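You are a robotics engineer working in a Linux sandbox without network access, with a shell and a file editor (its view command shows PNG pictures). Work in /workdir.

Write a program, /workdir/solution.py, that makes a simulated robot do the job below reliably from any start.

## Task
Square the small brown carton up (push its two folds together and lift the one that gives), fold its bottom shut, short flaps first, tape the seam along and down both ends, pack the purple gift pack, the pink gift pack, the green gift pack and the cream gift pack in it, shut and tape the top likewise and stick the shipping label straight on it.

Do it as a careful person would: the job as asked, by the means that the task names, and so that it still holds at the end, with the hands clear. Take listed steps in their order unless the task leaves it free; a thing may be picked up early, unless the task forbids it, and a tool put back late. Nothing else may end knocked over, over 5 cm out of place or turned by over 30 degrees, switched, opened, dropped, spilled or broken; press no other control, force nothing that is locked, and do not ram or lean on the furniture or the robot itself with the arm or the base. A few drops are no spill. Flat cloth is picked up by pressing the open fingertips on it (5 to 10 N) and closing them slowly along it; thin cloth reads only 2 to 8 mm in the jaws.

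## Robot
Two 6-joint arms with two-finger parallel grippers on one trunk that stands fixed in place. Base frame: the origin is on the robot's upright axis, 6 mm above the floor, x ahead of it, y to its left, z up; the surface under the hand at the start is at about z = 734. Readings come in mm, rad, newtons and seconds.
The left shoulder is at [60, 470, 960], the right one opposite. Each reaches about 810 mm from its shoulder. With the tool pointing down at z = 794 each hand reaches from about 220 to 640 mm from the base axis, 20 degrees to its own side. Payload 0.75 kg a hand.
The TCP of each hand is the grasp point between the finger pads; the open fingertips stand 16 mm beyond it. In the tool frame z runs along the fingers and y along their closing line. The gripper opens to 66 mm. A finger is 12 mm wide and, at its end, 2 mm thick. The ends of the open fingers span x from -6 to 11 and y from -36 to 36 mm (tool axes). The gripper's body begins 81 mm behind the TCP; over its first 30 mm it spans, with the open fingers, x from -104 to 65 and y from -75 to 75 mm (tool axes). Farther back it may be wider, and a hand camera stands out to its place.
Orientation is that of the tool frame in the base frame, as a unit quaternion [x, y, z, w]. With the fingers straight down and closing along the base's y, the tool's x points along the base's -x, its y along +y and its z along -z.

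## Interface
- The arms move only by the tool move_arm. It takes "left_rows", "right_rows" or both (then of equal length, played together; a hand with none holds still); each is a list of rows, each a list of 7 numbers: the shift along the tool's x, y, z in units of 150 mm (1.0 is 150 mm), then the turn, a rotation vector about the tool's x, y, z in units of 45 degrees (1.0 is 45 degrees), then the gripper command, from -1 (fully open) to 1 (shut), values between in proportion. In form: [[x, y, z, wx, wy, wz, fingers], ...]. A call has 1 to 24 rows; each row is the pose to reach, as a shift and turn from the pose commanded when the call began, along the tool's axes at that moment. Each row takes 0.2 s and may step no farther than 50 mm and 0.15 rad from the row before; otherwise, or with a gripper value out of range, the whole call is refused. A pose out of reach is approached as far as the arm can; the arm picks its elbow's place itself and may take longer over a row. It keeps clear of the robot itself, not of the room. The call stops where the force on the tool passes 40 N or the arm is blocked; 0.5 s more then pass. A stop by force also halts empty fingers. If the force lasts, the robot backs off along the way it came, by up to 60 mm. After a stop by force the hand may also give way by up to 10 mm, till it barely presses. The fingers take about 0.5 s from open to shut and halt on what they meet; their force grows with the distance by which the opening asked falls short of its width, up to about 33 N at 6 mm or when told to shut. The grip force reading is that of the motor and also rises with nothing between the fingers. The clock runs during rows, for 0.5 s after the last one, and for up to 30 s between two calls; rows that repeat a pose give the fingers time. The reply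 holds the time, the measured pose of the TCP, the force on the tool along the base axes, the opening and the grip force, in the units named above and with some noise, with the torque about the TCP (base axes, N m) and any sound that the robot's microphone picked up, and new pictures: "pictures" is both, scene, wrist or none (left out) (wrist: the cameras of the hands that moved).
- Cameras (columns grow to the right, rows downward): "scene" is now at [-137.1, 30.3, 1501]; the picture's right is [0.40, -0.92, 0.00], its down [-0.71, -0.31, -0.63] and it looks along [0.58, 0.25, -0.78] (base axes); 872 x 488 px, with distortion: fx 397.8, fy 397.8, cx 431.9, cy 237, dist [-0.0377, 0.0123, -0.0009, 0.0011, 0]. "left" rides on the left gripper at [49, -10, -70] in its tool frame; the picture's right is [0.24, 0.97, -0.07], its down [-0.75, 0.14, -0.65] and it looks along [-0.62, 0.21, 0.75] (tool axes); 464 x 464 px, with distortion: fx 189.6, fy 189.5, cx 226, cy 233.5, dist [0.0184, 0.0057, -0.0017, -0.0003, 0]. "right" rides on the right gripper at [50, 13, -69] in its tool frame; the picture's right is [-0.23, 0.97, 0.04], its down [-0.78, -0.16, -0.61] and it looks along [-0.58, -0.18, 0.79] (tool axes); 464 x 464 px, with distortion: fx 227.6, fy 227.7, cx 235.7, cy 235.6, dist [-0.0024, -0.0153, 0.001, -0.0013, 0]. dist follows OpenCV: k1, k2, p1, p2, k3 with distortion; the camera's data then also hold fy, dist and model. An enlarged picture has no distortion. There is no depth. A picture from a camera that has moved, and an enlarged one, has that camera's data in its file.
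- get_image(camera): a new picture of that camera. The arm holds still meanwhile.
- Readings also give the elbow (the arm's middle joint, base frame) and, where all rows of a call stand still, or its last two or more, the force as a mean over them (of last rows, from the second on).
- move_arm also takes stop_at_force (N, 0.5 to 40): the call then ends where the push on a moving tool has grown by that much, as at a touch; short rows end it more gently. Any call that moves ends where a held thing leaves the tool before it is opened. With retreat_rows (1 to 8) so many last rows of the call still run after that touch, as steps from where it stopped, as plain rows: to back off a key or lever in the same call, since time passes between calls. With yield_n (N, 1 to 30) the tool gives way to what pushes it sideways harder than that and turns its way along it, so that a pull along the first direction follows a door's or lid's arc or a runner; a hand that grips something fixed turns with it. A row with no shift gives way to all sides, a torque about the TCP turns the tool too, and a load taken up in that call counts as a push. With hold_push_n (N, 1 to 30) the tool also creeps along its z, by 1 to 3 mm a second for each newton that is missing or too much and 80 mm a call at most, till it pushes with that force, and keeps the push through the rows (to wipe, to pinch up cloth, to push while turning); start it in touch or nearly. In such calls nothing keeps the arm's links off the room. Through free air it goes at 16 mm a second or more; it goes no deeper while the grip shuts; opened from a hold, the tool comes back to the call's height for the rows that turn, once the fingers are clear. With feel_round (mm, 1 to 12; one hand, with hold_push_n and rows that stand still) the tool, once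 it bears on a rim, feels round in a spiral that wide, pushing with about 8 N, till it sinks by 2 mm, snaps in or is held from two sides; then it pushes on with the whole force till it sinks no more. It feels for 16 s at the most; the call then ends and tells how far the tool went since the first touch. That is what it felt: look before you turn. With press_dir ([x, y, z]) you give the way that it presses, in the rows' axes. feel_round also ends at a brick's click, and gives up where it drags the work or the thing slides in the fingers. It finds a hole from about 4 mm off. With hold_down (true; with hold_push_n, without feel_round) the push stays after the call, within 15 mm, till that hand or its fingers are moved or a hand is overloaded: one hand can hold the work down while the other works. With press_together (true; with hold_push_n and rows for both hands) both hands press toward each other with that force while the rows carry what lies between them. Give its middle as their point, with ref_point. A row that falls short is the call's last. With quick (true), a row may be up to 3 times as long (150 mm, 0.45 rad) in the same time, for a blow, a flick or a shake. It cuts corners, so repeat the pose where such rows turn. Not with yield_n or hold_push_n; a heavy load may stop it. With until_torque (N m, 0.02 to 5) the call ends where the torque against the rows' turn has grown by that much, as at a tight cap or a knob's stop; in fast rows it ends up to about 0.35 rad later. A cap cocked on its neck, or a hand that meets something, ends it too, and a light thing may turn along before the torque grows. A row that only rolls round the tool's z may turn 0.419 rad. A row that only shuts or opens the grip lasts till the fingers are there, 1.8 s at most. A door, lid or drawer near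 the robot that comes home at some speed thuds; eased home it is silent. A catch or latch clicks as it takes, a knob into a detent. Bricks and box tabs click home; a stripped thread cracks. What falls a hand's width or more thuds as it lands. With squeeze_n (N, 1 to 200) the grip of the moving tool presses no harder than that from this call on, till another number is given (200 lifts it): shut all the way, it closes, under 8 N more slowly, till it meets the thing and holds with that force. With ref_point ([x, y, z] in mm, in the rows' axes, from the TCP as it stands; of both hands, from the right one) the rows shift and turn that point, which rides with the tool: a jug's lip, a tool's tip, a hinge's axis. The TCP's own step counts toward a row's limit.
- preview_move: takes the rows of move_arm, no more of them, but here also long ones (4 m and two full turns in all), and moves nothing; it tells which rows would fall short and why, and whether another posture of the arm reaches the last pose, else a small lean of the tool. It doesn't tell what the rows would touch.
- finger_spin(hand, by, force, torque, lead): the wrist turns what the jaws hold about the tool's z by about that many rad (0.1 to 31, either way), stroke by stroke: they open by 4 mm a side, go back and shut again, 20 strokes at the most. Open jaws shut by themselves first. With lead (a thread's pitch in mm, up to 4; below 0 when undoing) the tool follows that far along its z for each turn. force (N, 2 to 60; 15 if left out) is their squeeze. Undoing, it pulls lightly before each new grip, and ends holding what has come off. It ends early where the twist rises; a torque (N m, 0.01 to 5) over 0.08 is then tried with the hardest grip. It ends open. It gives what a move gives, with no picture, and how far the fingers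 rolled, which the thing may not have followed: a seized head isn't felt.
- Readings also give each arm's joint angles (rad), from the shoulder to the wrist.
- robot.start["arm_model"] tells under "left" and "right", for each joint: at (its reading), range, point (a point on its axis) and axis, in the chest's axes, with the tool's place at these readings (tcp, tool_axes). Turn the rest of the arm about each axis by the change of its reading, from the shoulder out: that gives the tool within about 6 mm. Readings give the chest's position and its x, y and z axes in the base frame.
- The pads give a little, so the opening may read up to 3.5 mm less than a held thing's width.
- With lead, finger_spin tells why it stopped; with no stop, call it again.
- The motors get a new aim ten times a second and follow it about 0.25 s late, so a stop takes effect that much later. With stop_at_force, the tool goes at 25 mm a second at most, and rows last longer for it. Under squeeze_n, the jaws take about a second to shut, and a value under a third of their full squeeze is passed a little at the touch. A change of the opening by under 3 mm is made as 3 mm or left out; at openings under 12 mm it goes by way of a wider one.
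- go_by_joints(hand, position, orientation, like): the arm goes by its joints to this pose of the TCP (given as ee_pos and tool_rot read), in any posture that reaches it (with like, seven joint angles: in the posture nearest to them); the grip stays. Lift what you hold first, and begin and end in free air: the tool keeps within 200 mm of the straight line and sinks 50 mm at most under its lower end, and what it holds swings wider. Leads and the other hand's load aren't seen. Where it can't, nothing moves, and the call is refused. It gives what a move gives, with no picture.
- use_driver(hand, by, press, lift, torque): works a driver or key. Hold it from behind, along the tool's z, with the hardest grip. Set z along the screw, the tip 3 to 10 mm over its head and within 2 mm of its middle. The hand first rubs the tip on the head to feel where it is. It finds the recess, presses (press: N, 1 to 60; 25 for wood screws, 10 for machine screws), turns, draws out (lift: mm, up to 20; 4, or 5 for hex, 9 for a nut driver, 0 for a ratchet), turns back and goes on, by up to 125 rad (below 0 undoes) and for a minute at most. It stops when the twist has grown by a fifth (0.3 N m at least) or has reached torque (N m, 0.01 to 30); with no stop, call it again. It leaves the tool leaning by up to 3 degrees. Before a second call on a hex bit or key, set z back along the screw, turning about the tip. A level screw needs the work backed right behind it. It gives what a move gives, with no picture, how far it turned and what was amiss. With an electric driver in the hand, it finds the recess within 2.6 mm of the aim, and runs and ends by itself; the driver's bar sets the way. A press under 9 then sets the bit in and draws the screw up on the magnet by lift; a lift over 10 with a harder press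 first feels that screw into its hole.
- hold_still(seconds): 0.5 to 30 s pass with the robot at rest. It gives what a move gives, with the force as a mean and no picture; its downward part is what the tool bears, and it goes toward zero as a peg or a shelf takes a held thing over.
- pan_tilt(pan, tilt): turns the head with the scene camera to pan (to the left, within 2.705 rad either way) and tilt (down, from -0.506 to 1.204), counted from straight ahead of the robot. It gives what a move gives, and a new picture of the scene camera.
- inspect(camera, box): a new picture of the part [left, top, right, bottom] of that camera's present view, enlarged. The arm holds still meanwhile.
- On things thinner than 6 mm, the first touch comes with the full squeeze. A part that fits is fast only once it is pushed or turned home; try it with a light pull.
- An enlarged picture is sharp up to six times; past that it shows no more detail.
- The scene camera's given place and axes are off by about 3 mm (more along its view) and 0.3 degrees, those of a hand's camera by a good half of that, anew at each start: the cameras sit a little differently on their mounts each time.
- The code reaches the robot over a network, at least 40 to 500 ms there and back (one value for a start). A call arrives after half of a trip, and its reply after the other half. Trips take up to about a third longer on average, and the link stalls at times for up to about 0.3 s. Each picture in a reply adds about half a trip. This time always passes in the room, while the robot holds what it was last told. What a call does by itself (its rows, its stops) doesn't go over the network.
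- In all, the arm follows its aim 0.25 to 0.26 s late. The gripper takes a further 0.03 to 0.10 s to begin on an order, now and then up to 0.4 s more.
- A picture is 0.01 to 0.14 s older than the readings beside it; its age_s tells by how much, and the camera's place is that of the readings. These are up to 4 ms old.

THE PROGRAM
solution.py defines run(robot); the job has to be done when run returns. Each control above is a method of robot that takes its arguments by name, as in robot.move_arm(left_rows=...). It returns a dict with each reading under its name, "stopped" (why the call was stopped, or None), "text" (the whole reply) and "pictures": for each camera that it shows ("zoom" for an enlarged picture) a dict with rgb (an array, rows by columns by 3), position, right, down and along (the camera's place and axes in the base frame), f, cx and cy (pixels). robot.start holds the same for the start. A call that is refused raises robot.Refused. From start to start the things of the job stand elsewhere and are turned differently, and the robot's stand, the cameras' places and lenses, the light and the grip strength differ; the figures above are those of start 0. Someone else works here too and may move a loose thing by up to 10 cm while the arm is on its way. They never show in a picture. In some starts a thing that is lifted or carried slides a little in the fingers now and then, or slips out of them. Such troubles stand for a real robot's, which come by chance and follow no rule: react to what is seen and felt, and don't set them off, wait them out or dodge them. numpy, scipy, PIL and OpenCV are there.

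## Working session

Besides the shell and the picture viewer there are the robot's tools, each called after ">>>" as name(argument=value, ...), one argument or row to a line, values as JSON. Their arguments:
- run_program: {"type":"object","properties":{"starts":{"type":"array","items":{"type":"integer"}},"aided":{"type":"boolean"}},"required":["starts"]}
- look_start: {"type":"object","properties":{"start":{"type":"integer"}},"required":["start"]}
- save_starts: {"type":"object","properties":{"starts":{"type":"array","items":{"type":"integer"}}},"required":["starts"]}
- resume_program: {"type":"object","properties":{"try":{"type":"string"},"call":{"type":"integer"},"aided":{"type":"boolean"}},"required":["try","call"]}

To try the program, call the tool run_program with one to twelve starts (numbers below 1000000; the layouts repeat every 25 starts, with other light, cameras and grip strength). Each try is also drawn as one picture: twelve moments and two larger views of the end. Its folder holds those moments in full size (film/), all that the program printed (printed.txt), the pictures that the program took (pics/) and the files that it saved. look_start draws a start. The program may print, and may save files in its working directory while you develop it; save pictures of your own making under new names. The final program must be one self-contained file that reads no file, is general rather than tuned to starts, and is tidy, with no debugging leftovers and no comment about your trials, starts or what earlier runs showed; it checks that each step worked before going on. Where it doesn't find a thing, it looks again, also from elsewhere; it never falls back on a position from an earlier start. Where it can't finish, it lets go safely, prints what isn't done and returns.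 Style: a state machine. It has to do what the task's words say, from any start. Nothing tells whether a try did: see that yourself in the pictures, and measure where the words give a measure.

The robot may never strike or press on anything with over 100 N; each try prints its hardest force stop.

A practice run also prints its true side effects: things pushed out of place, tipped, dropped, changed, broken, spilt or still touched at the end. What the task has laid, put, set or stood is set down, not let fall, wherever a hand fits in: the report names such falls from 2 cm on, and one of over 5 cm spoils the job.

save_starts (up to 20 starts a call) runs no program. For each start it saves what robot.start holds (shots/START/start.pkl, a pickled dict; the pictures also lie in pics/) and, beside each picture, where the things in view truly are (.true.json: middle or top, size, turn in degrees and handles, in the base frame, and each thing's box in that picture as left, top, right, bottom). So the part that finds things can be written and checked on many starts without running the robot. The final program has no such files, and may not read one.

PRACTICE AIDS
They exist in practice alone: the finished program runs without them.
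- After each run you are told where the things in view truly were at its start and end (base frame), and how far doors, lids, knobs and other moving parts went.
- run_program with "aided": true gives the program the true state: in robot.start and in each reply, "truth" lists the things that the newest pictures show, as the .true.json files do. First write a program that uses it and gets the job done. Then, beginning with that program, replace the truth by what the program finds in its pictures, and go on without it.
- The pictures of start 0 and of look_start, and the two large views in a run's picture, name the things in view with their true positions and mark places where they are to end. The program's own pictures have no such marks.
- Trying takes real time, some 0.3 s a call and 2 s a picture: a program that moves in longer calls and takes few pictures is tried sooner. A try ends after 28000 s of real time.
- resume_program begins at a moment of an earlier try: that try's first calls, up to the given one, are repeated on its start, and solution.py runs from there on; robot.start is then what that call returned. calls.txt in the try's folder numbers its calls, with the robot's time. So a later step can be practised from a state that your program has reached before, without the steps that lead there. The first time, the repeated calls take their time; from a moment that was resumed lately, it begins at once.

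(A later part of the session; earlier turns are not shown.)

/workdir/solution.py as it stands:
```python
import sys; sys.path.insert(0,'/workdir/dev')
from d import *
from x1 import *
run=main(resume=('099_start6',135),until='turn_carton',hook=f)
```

```bash
cd /workdir && wc -l src/*.py && cat tools/go.sh && ls runs | tail -8
```

```text
  168 src/a_geometry.py
  289 src/b_arms.py
  192 src/c_vision.py
  118 src/d_things.py
  237 src/e_finding.py
  116 src/f_bench.py
  828 src/g_job.py
 1948 total
#!/bin/bash
# go.sh "main args" ["extra code"]
printf "import sys; sys.path.insert(0,'/workdir/dev')\nfrom d import *\n%s\nrun=main(%s)\n" "$2" "$1" > /workdir/solution.py
098_start7
098_start9
099_start10
099_start11
099_start4
099_start6
099_start9
100_start6
```

```bash
cd /workdir && cat src/g_job.py | head -520
```

```text
# ---------------------------------------------------------------- the job

class Job:
    """The state machine. A state does one step, checks it and gives the next state."""

    OPENING, SQUARING, BOTTOM_UP, UPRIGHT, LABELLING = (380, 90), (380, 10, 0), (395, -25, 65), (384, 14, 65), (384, 85, 100)
    SHEET = lattice(loop([(137, 122, 5), (137, -292, 5), (-137, -292, 5), (-137, 122, 5)]))
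    OPENING_ROOM = np.concatenate([SHEET, lattice([box((-25, 15), (130, 175), (35, 35)), box((-30, 20), (-358, -300), (55, 55))])])
    LABEL_PLACE = Pose((0, -40, 0))
    SLOTS = {"purple": (52, 0, 13), "pink": (-8, 0, 8), "green": (61, 1, 15), "cream": (1, 1, 8)}
    TRIES = 5

    def __init__(self, robot):
        self.rig = Rig(robot, self.obstacles)
        self.eyes = Eyes(self.rig)
        self.bench = Bench(self.eyes)
        self.left, self.right = self.rig.arms
        self.gun_home = self.gun_grip = self.gun_width = self.label_grip = self.way_back = None
        self.push_height = 7.5
        self.to_do = ["square the carton up", "shut and tape its bottom", *(f"pack the {c} gift pack" for c in self.SLOTS),
                      "shut and tape its top", "stick the label on"]
        self.state = self.again = self.survey
        self.failures = collections.Counter()

    def run(self):
        while self.state:
            self.step()
        if self.to_do:
            print("Not done: " + "; ".join(self.to_do) + ".")

    def step(self):
        """Run one state. After trouble, let go and take the job up at `self.again`."""
        state = self.again = self.state
        try:
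            self.state = state()
        except (Trouble, ArithmeticError, LookupError, ValueError, cv2.error) as trouble:
            print(f"{state.__name__}: {trouble}")
            self.failures[state.__name__, len(self.to_do)] += 1
            self.state = self.again if max(self.failures.values()) < self.TRIES else None
            self.let_go()

    def let_go(self):
        """Put back what the hands hold and draw them back, but for a hand that the next state needs as it is."""
        rig = self.rig
        busy = {self.take_gun: self.left, self.stick_label: self.right}.get(self.state)
        for arm in (arm for arm in (self.right, self.left) if arm is not busy):
            try:
                if arm.held and (arm.width > 15 or self.label_grip):
                    self.lay_gun_down() if arm.load else self.lay_back(arm)
                arm.held, arm.load = [], 0.0
                if arm.width > 0.8 or self.label_grip:
                    rig.fingers([arm], max(OPEN, opening(arm.width + 25)), squeeze_n=200)
                if arm.pose.p[2] < self.bench.table + 300:
                    rig.move({arm: arm.pose.shifted(25 * Z - 50 * arm.pose.R[:, 2])}, mm=10)
                rig.park(arm)
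            except Trouble as trouble:
                print(f"letting go: {trouble}")
                self.failures["let_go", len(self.to_do)] += 1
                if max(self.failures.values()) < self.TRIES:
                    return self.let_go()
                self.state = None

    def obstacles(self):
        return self.bench.obstacles()

    def station(self, place):
        """The carton as it is, moved to a place of work."""
        carton = self.bench.carton
        return replace(carton, frame=level(*place[:2], carton.frame.p[2], place[2]))

    def both(self, pose, *steps):
        """Ways for both hands, from a function of the hand's side (1 is left) and a step's numbers."""
        return {arm: [pose(side, *step) for step in steps] for arm, side in ((self.left, 1), (self.right, -1))}

    def look(self, arm, camera, target):
        """A view of a target by a hand's camera, from a given place."""
        poses = [Pose.placing((50, 0, -70), camera, aim(target - camera, x=Z) @ turn(Z, roll) @ turn(Y, tilt))
                 for tilt in (8, 20, 35, 50) for roll in range(0, 360, 45)]
        self.rig.fingers([arm], OPEN)
        self.rig.begin(arm, *([pose] for pose in poses if self.rig.clearance(arm, [pose], self.obstacles(), arm.width).min() > 25))
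        return self.eyes.wrist(arm)

    def drag(self, frame, there, middle, spread, check):
        """Slide the carton from one frame to another, under two fingertips on either side of its point `middle`."""
        def tip(side, part, height):
            axes = aim(-Z * cos(10) - side * Y * sin(10), x=-X)
            return frame.toward(there, part) @ Pose.placing(TIP, middle + vec(0, side * spread, height), axes)

        self.rig.fingers(self.rig.arms, SHUT)
        for arm, way in self.both(tip, (0, 60), (0, 0), (1, 0)).items():
            self.rig.begin(arm, way)
        check()
        self.rig.move(self.both(tip, (0, 15)))
        self.rig.move(self.both(tip, (0, -12), (0.5, -12), (1, -12)), mm=7)
        lag = np.mean([arm.goal.p - arm.pose.p for arm in self.rig.arms], axis=0) * (X + Y)
        self.rig.move({arm: arm.goal.shifted(lag) for arm in self.rig.arms}, mm=7, onward=True)
        self.rig.move(self.both(tip, (1, 60)))

    def check_unmoved(self):
        before = self.bench.carton.frame
        if self.bench.see_carton().frame.gap(before)[0] > 4:
            raise Trouble("the carton has been moved")

    def check_pinch(self, *arms):
        if not all(1 < arm.width < 5 for arm in arms):
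            raise Trouble("a flap is not between the fingers")

    # ------------------------------------------------------------ getting ready

    def survey(self):
        bench = self.bench
        for arm in self.rig.arms:
            self.rig.move({arm: arm.pose.shifted(Z * max(0.0, 950 - arm.pose.p[2]))}, grip=OPEN)
            self.rig.park(arm)
        bench.table = bench.USUAL_HEIGHT
        bench.white = white_tone(self.eyes.scene(Eyes.AHEAD), bench.table)
        bench.see_all(measure_table=True)
        return self.calibrate_arms

    def calibrate_arms(self):
        """Each hand looks at the things from four sides, which tells where it truly is."""
        rig, bench = self.rig, self.bench
        self.again = self.survey
        shots = []
        for arm, side in ((self.left, 1), (self.right, -1)):
            own = []
            for bearing, slant, roll in ((60, 35, 180), (100, 35, 90), (75, 45, 0), (35, 35, -80)):
                ahead = turn(Z, -side * bearing)[:, 0]
                axes = aim(ahead * sin(slant) - Z * cos(slant), x=ahead) @ turn(Z, side * roll)
                camera = bench.carton.frame.p - 370 * axes[:, 2]
                rig.begin(arm, *([Pose.placing((50, 0, -70), camera + back * unit(arm.shoulder - camera), axes @ turn(Y, 25))]
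                                 for back in (0, 50, 100, -50)))
                own.append((arm.motors, rig.call("get_image", camera=arm.side)["pictures"][arm.side], arm.finger_blocks()))
            rig.park(arm)
            arm.camera_offset = camera_offset(arm, [View(picture, arm.forward(q).inverse()) for q, picture, _ in own])
            shots += [(arm, q, View(picture, Pose(arm.forward(q).R @ arm.camera_offset), fingers)) for q, picture, fingers in own]
        things = [*bench.carton.blocks(), *bench.pack_blocks(), *moved(bench.gun, Gun.SHAPE),
                  *moved(bench.label, [*Label.EDGE, Label.FEEDER])]
        zeros, shift, share = calibrate(shots, things)
        before = bench.base
        bench.see_flat_carton()
        if share < 0.5 - 0.03 * sum(self.failures.values()) or bench.base.gap(before)[0] > 3:
            raise Trouble("the hands' pictures do not agree with the scene")
        for arm, zero in zeros.items():
            arm.zero = zero
        bench.base, self.eyes.shift = bench.base.shifted(shift), shift
        bench.table += shift[2]
        return self.clear_packs

    def clear_packs(self):
        """Move aside any pack that would cramp the work on the carton, or lie out of sight behind it."""
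        bench = self.bench
        bench.see_all()
        upright = Carton(level(*self.UPRIGHT[:2], bench.table + Carton.LID, self.UPRIGHT[2]), upper=(0, 0, -28, -28)).blocks()
        for colour, top in sorted(bench.packs.items(), key=lambda pack: pack[1].p[1]):
            pack = moved(top, Pack.shape(bench.pack_size))
            cramping = distances(self.opening_place() @ self.OPENING_ROOM, pack).min() < 6 or distances(lattice(pack), upright).min() < 90
            if cramping or self.eyes.wide.sees(lattice(pack), upright).mean() < 0.6:
                self.move_aside(colour)
        return self.place_carton

    def move_aside(self, colour):
        bench = self.bench
        self.take_pack(colour)
        top = bench.packs.pop(colour)
        way = [top.inverse() @ pose for pose in self.way_back]
        room = np.concatenate([lattice(Pack.shape(bench.pack_size * (1.2, 3, 1))), way[-1] @ self.left.points(66)])
        liked = level(400, 440, top.p[2], top.yaw + wrapped(90 - top.yaw))
        bench.packs[colour] = there = bench.roomiest(liked, [liked.shifted(by) for by in grid(140, 70, 10)], room)
        self.way_back = [there @ pose for pose in way]
        self.let_go()
        bench.see_pack(colour)
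        if bench.packs[colour].gap(there)[0] > 30:
            raise Trouble(f"the {colour} gift pack did not get out of the way")

    def opening_place(self, allowed=lambda frame: True):
        """The place for the flat carton where the hands have most room beside its folds."""
        liked = level(*self.OPENING, self.bench.table)
        frames = [liked.shifted(by).turned(Z, yaw) for by in grid(30, 80, 10) for yaw in range(-4, 13, 4)]
        return self.bench.roomiest(liked, [self.bench.base, *filter(allowed, frames)], self.OPENING_ROOM)

    # ------------------------------------------------------------ squaring the carton up

    def place_carton(self):
        """Slide the flat carton to its place, in stages if the straight way is barred."""
        bench, sheet = self.bench, self.SHEET
        for last in (False, False, False, True):
            base, neighbours = bench.base, bench.neighbours()
            least = min(5, distances(base @ sheet, neighbours).min())
            there = self.opening_place(lambda frame: distances(base.toward(frame, 0.5) @ sheet, neighbours).min() >= least)
            slack = 40 if last else 20 if distances(base @ self.OPENING_ROOM, neighbours).min() > 7 else 6
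            if np.abs(there @ sheet - base @ sheet).max() < slack:
                return self.open_carton
            self.again = self.clear_packs
            self.drag(base, there, (-35, -85, 8), 160, self.check_flat_carton)
            self.rig.park(self.left, self.right)
            bench.see_all()
        raise Trouble("the carton does not slide with the hands")

    def check_flat_carton(self):
        bench = self.bench
        seen, share = slide([self.eyes.close(bench.carton.blocks())], Carton.lying(Pose(), 2).blocks(), bench.base)
        if share < 0.35 or seen.gap(bench.base)[0] > 4:
            raise Trouble("the carton has been moved")

    def open_carton(self):
        """Push the right fold, at the height of its crease, against the left hand, and lift it as it gives."""
        rig, bench, left, right = self.rig, self.bench, self.left, self.right
        self.again = self.check_opened
        along = bench.base.R[:, 1]

        def tip(side, at, lean):
            return Pose.placing((2, -2 * side, 16), at, aim(-Z * cos(lean) - side * along * sin(lean), y=along))

        def beside(side, height):
            return tip(side, bench.base @ (-5, 219 * side - 86, height), 23 + 5 * side)

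        def edge():
            return right.pose @ (2, 2, 16)

        for arm, way in self.both(beside, (90,), (0,)).items():
            rig.begin(arm, way)
        rig.move(self.both(beside, (50,)), grip=SHUT)
        self.check_flat_carton()
        rig.move(self.both(beside, (18,)), mm=12)
        for arm in (left, right):
            if not rig.touch(arm, -40 * Z) or abs((arm.pose @ TIP)[2] - bench.table) > 9:
                raise Trouble("a fingertip did not come down on the bench")
        start = edge() + Z * self.push_height
        rig.play({left: [left.command.shifted(-4 * Z)]})
        rig.move({right: [tip(-1, start - 5 * along, 24), tip(-1, start + 2 * along - 2 * Z, 24)]}, mm=3)
        for _ in range(17):
            if -right.force @ along < 11:
                rig.play({right: [right.command.shifted(3 * along + 0.4 * Z * (start - edge()))]})
        if not 12 < (edge() - start) @ along < 42:
            self.push_height -= 1.0
            raise Trouble("the hands did not meet the folds")
        crease, radius, arc = edge() + Carton.SHORT * along - 6 * Z, Carton.SHORT - 8, []
        rig.play({right: [right.command.shifted((Z + 0.4 * along) * lift) for lift in (8, 16, 22, 26)]})
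        for angle in range(10, 78, 8):
            spoke = Z * sin(angle) - along * cos(angle)
            arc.append(tip(-1, crease + radius * spoke, 24))
            rig.play({right: right.commands(arc[-1:])})
            radius += np.clip((right.force @ spoke - np.interp(angle, (18, 42), (20, 10))) / 3, -3, 4)
            if np.linalg.norm(edge() - crease) > Carton.SHORT + 8 or -right.force @ along > 28:
                self.push_height += 1.0
                break
        down = arc[:1:-1] if len(arc) > 6 else arc[::-1]
        rig.move({right: [*down, down[-1].shifted(10 * Z - 45 * along), down[-1].shifted(90 * Z - 60 * along)]}, mm=20)
        rig.move({left: left.pose.shifted(100 * Z + 20 * along)})
        return self.check_opened

    def check_opened(self):
        self.rig.park(self.left, self.right)
        self.bench.see_lying_carton()
        self.again = self.clear_packs
        if self.bench.carton.corner < 12:
            raise Trouble("the carton has not opened")
        return self.stand_carton

    def stand_carton(self):
        """Pinch the raised fold, and roll the carton onto its top flaps."""
        rig, bench, right = self.rig, self.bench, self.right
        self.again = self.check_opened
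        across, along = bench.base.R.T[:2]
        corner = bench.carton.corner
        low = bench.base @ (0, 120, Carton.CARD)
        raised = low - Carton.LONG * along + Carton.SHORT * (Z * sin(corner) - along * cos(corner))

        def fork(at, slope, deep, over=0):
            ahead, up = along * cos(slope) - Z * sin(slope), along * sin(slope) + Z * cos(slope)
            return Pose.placing(TIP, at + deep * ahead + over * up - 20 * across, aim(ahead * cos(20) + across * sin(20), y=up))

        def sheet(roll, slope, lift):
            middle = low - 205 * cos(slope) * along + Z * (lift + 205 * sin(slope) + 133 * sin(roll) * cos(slope))
            return Pose(middle, turn(across, -slope) @ aim(Z * sin(roll) - across * cos(roll), y=along))

        grip = sheet(0, 20, 0).inverse() @ fork(low, 20, -368)
        rolling = [sheet(*step) @ grip for step in ((0, 20, 0), (20, 14, 12), (45, 8, 15), (70, 3, 15), (90, 0, 15), (90, 0, -5))]
        for slope in (28, 35, 42, 48, 55):
            entry = [fork(raised, slope, -60, 5), fork(raised, slope, 0, 10), fork(raised, slope, 30, slope / 2.7), rolling[0]]
            if rig.clearance(right, entry, bench.neighbours(), 66).min() > 6:
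                break
        rig.fingers([right], OPEN)
        rig.begin(right, entry + rolling)
        rig.move({right: entry}, mm=15)
        rig.fingers([right], SHUT)
        if not 4 < right.width < 16:
            raise Trouble("the fold is not between the fingers")
        self.again = self.check_standing
        bench.carton = Carton(sheet(90, 0, 0).shifted(-20 * across), 25.0)
        rig.move({right: rolling[1:]}, mm=10, rad=0.08)
        rig.move({right: rolling[-1].shifted(5 * Z)}, mm=0.5, ease=OPEN)
        rig.move({right: right.pose.shifted(30 * Z - 90 * along)}, mm=10)
        return self.check_standing

    def check_standing(self):
        self.again = self.check_opened
        self.rig.park(self.left, self.right)
        self.bench.see_carton(reach=64)
        return self.square_carton

    def square_carton(self):
        """With a short flap in each hand, bend the corners past square and back."""
        rig, bench = self.rig, self.bench
        self.again = self.check_standing
        carton, there = bench.carton, self.station(self.SQUARING)

        def pinch(side, part, corner, lift):
            held = Carton(carton.frame.toward(there.frame, part), corner)
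            return held.pinch("left" if side > 0 else "right", -12, 55 + lift, side)

        bending = [(0, carton.corner, 12), (0.5, max(60, carton.corner), 12), (1, 95, 12), (1, 132, 12), (1, 92, 12), (1, 92, -2)]
        rig.fingers(rig.arms, opening(min(40, 97 * sin(carton.corner))))
        for arm, way in self.both(pinch, (0, carton.corner, 55), *bending).items():
            rig.begin(arm, way)
        self.check_unmoved()
        rig.move(self.both(pinch, (0, carton.corner, 40)))
        rig.move(self.both(pinch, (0, carton.corner, 0)), mm=8)
        rig.fingers(rig.arms, SHUT)
        self.check_pinch(*rig.arms)
        bench.carton = replace(there, corner=80.0)
        rig.move(self.both(pinch, *bending), mm=12)
        self.check_pinch(*rig.arms)
        bench.carton = replace(there, corner=91.0)
        return self.fold_bottom_short_flaps

    # ------------------------------------------------------------ folding

    def fold_bottom_short_flaps(self):
        """Push both short flaps right in against the walls, so that they spring back no higher than level."""
        rig, carton = self.rig, self.bench.carton
        self.again = self.turn_carton

        def pad(side, fold, width=4.0, out=None, along=24):
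            tilt = np.interp(fold, (0, 90, 100, 120, 140, 160), (0, -30, -30, -12, 0, 8))
            return carton.pad("left" if side > 0 else "right", fold, out or np.interp(fold, (90, 150), (57, 50)),
                              -along * side, side, tilt, -side * min(fold, 140) / 7, width)

        if self.left.grip != SHUT:
            carton = self.carry(self.SQUARING)
            rig.fingers(rig.arms, opening(40))
            for arm, way in self.both(pad, (0, 40, 120), (100, 40)).items():
                rig.begin(arm, way)
        rig.move(self.both(pad, (0, 40)), mm=3, ease=opening(40))
        self.bench.carton = carton.folded({0: 90, 1: 90})
        rig.move(self.both(pad, *[(fold, 40) for fold in range(10, 101, 10)]), mm=8)
        rig.move(self.both(pad, (110, 20), (120,)), mm=4, ease=SHUT)
        rig.move(self.both(pad, (130,), (143,), (156,), (168,), (175,)), mm=6)
        for _ in range(6):
            if (self.right.force - self.left.force) @ Y < 44:
                rig.play({arm: [arm.command.shifted(3 * side * Y)] for arm, side in ((self.left, 1), (self.right, -1))})
        rig.move(self.both(pad, (140,), (115,), (90,), (30, 4, 130)))
        return self.turn_carton

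    def carry(self, place):
        """Take the carton to a place of work by a long flap, and look at it there."""
        rig, left, carton, there = self.rig, self.left, self.bench.carton, self.station(place)

        def pinch(part, out, facing):
            return replace(carton, frame=carton.frame.toward(there.frame, part)).pinch("back", 30, out, facing, -30, carton.upper[3])

        rig.fingers([left], opening(40))
        way = rig.begin(left, *([pinch(*step, facing) for step in ((0, 130), (0, 50), (0.5, 52), (1, 50), (1, 130))] for facing in (1, -1)))
        rig.move({left: way[1]}, mm=15)
        rig.fingers([left], SHUT)
        self.check_pinch(left)
        self.bench.carton = there
        rig.move({left: way[2:4]}, mm=12, rad=0.08)
        rig.fingers([left], opening(40))
        rig.move({left: [way[4], way[4].shifted(150 * Y)]})
        if abs(wrapped(self.bench.see_carton(loose=(0, 1)).frame.yaw - there.frame.yaw)) > 8:
            raise Trouble("the carton did not turn with the hand")
        return self.bench.carton

    def turn_carton(self):
        """Turn the carton so that each hand faces a long flap, and the head sees how the short ones stand."""
        self.rig.park(self.left, self.right)
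        if max(self.bench.see_carton(loose=(2, 3, 0, 1)).upper[2:]) < 25:
            carton = self.carry(self.BOTTOM_UP)
            self.again = self.fold_bottom_short_flaps
            if min(carton.upper[:2]) < 82 or abs(carton.corner - 90) > 6:
                raise Trouble("the short flaps do not stay down")
        self.tick("square the carton up")
        return self.fold_bottom_long_flaps

    def fold_bottom_long_flaps(self):
        """Each hand folds a long flap with one finger while the other backs the wall."""
        rig, left, right, carton = self.rig, self.left, self.right, self.bench.carton
        self.again = self.turn_carton
        outward = carton.frame.R[:, 0]
        rig.fingers(rig.arms, OPEN)
        ways = {}
        for arm, side, sign in ((left, "back", 1), (right, "front", -1)):
            options = [[carton.fork(side, fold, 52, 0, facing, swing=swing) for fold in (-10, 0, 15, 30, 45, 60, 75, 90, 96)]
                       for swing in (0, 12, -12) for facing in (1, -1)]
            ways[arm] = rig.begin(arm, *([way[0].shifted(50 * sign * outward + 15 * Z), *way] for way in options))
        rig.move({arm: way[1] for arm, way in ways.items()}, mm=15)
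        self.bench.carton = carton.folded({2: 30, 3: 30})
        rig.move({arm: way[2:] for arm, way in ways.items()}, mm=5)
        rig.press(right, 14)
        rig.move({left: [ways[left][5], ways[left][5].shifted(90 * outward + 60 * Z)]}, mm=20)
        self.bench.see_carton(carton.folded({2: 90, 3: 45}), loose=(3,))
        return self.hold_lid

    def fold_top_short_flaps(self):
        """Push the far short flap so far in that it stays down; the left hand holds the near one down on the packs."""
        rig, left, right = self.rig, self.left, self.right
        carton = self.bench.see_carton(loose=(2, 3, 0, 1))
        outward = carton.frame.R[:, 0]
        if carton.upper[2] > -15:
            return self.fold_top_long_flap if carton.upper[2] > 25 else self.spread_flaps

        def pad(side, fold, out=None):
            out = out or np.interp(fold, (96, 150), (57, 50))
            if side > 0:
                return carton.pad("left", fold, out, -25, -1, -15 if fold < 100 else 3, 10)
            return carton.pad("right", fold, out, np.interp(fold, (110, 150), (-5, 24)), -1, np.interp(fold, (140, 160), (0, 8)), 20)

        rig.fingers(rig.arms, SHUT, squeeze_n=200)
        for arm, way in self.both(pad, (-12, 115), (-18, 60), (96,)).items():
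            rig.begin(arm, way)
        rig.move(self.both(pad, (-18, 60)), mm=15)
        self.bench.carton = carton.folded({0: 50, 1: 80})
        rig.move(self.both(pad, *[(fold,) for fold in range(0, 97, 12)]), mm=8)
        rig.move({left: pad(1, 104), right: pad(-1, 120)}, mm=4)
        rig.press(left, 14)
        rig.move({right: [pad(-1, fold) for fold in (130, 145, 160, 172)]}, mm=6)
        rig.move({right: [*(pad(-1, fold) for fold in (140, 115, 90)), pad(-1, 30, 110), pad(-1, 30, 130).shifted(-160 * outward)]})
        carton = self.bench.see_carton(carton.folded({0: 106, 1: 90}), loose=(1,))
        if carton.upper[1] < 78:
            raise Trouble("the far short flap does not stay down")
        rig.move({left: [carton.pad("left", fold, 74, -25, -1, 5, 10).turned(Z, -30) for fold in (88, 100)]}, mm=5)
        rig.press(left, 14)
        return self.fold_top_long_flap

    def fold_top_long_flap(self):
        """The right hand folds its long flap over the short ones, which frees the left hand."""
        rig, left, right, carton = self.rig, self.left, self.right, self.bench.carton
        self.again = self.fold_top_short_flaps
        outward = carton.frame.R[:, 0]
        way = [carton.fork("front", fold, np.interp(fold, (0, 60), (64, 52)), -25, -1, 27) for fold in (-40, -20, *range(0, 91, 15), 96)]
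        rig.fingers([right], OPEN)
        rig.begin(right, [way[0].shifted(30 * (Z - outward)), *way])
        rig.move({right: way[0]}, mm=15)
        self.bench.carton = carton.folded({2: 15})
        rig.move({right: way[1:]}, mm=5)
        rig.press(right, 14)
        if left.pose.gap(carton.frame)[0] < 200:
            rig.move({left: [left.pose.shifted(130 * Z + 20 * outward), left.pose.shifted(140 * Z + 200 * outward)]}, mm=20)
        self.bench.see_carton(carton.folded({0: 90, 1: 90, 2: 90}), loose=(3,))
        return self.hold_lid

    def hold_lid(self):
        """The left hand folds its long flap and takes over the other one too."""
        rig, left, right, carton = self.rig, self.left, self.right, self.bench.carton
        self.again = self.check_tape
        outward = carton.frame.R[:, 0]
        steps = [(fold, 69, 55) for fold in np.linspace(min(38, carton.upper[3] - 12), 78, 6)]
        way = [carton.poke(fold, out, 30, slope) for fold, out, slope in (*steps, (84, 80, 60), (86, 100, 65), (93, 100, 65))]
        rig.fingers([left], SHUT)
        rig.begin(left, [way[0].shifted(50 * outward + 30 * Z), *way])
        rig.move({left: way[0]}, mm=15)
        rig.move({left: way[1:]}, mm=6)
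        rig.press(left, 20)
        if right.pose.gap(carton.frame)[0] < 200:
            rig.move({right: right.pose.shifted(80 * Z - 120 * outward)})
        rig.park(right)
        if min(self.bench.see_carton(replace(carton, upper=(90,) * 4), loose=() if carton.upper[3] == 90 else (2, 3)).upper[2:]) < 82:
            raise Trouble("the long flaps are not down")
        return self.take_gun

    # ------------------------------------------------------------ taping

    def gun_way(self, gun):
        """The hand's way down to the lying gun and up with it, and the joints at both ends.

        Lifted level, the gun would turn in the fingers; so it is first rolled up on its roller's rim."""
        outward = unit((gun @ Gun.HANDLE - self.right.shoulder) * (X + Y))
        for lean, swing in itertools.product(range(2, 15, 2), (0, 20, 40, 60, 80, -25, -50)):
            hand = (gun @ Gun.GRIP).turned(outward, lean, gun @ Gun.HANDLE)
            way = [hand.shifted(gun.R @ by) for by in ((-8, 0, 70), (-8, 0, 4), (0, 0, 0))]
            way += [gun.turned(Z, -swing * part) @ Gun.GRIP.turned(X, roll, Gun.RIM).shifted(lift * Z)
                    for part, roll, lift in ((0.2, 28, 0), (0.5, 52, 0), (1, 58, 120))]
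            first, last = (self.right.postures(pose)[1] for pose in (way[0], way[-1]))
            if self.right.leeway(way, first) > 0.03:
                return way, first, last
        raise Trouble("the tape gun's place is out of reach")

    def grasp_gun(self):
        rig, bench, right = self.rig, self.bench, self.right
        rig.fingers([right], opening(50))
        bench.see_gun()
        rig.travel(right, self.gun_way(bench.gun)[1])
        gun = bench.still_there(right, Gun.SHAPE, bench.gun)
        way = self.gun_way(gun)[0]
        rig.move({right: way[1:3]}, mm=10)
        rig.settle({right: way[2]})
        rig.fingers([right], SHUT)
        if abs(right.width - 24) > 6:
            raise Trouble("the gun's handle is not between the fingers")
        self.gun_home, self.gun_grip, bench.gun = self.gun_home or gun, Gun.GRIP, None
        right.held = [solid for droop in (0, 28) for solid in moved(Gun.GRIP.turned(Y, -droop).inverse(), Gun.BULK)]
        right.load = 4.0
        rig.move({right: way[3:]}, mm=12, rad=0.08)

    def take_gun(self):
        """Bring the gun beside the carton, and measure how it sits in the hand."""
        right = self.right
        self.bench.see_carton()
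        self.grasp_gun()
        self.rig.travel(right, right.postures(self.gun_hand(138, -150, 35, 80))[1])
        gun, share = find_held([self.eyes.wrist(right)], Gun.SHAPE, right.pose @ Gun.GRIP.inverse(), Gun.HANDLE, (4, 1, 4, 4, 10, 5))
        self.gun_grip, self.gun_width = gun.inverse() @ right.pose, right.width
        if share < 0.4 or self.gun_grip.gap(Gun.GRIP)[1] > 0.28:
            raise Trouble("the tape gun sits askew in the hand")
        return self.lay_tape

    def gun_hand(self, x, y, z, slope):
```

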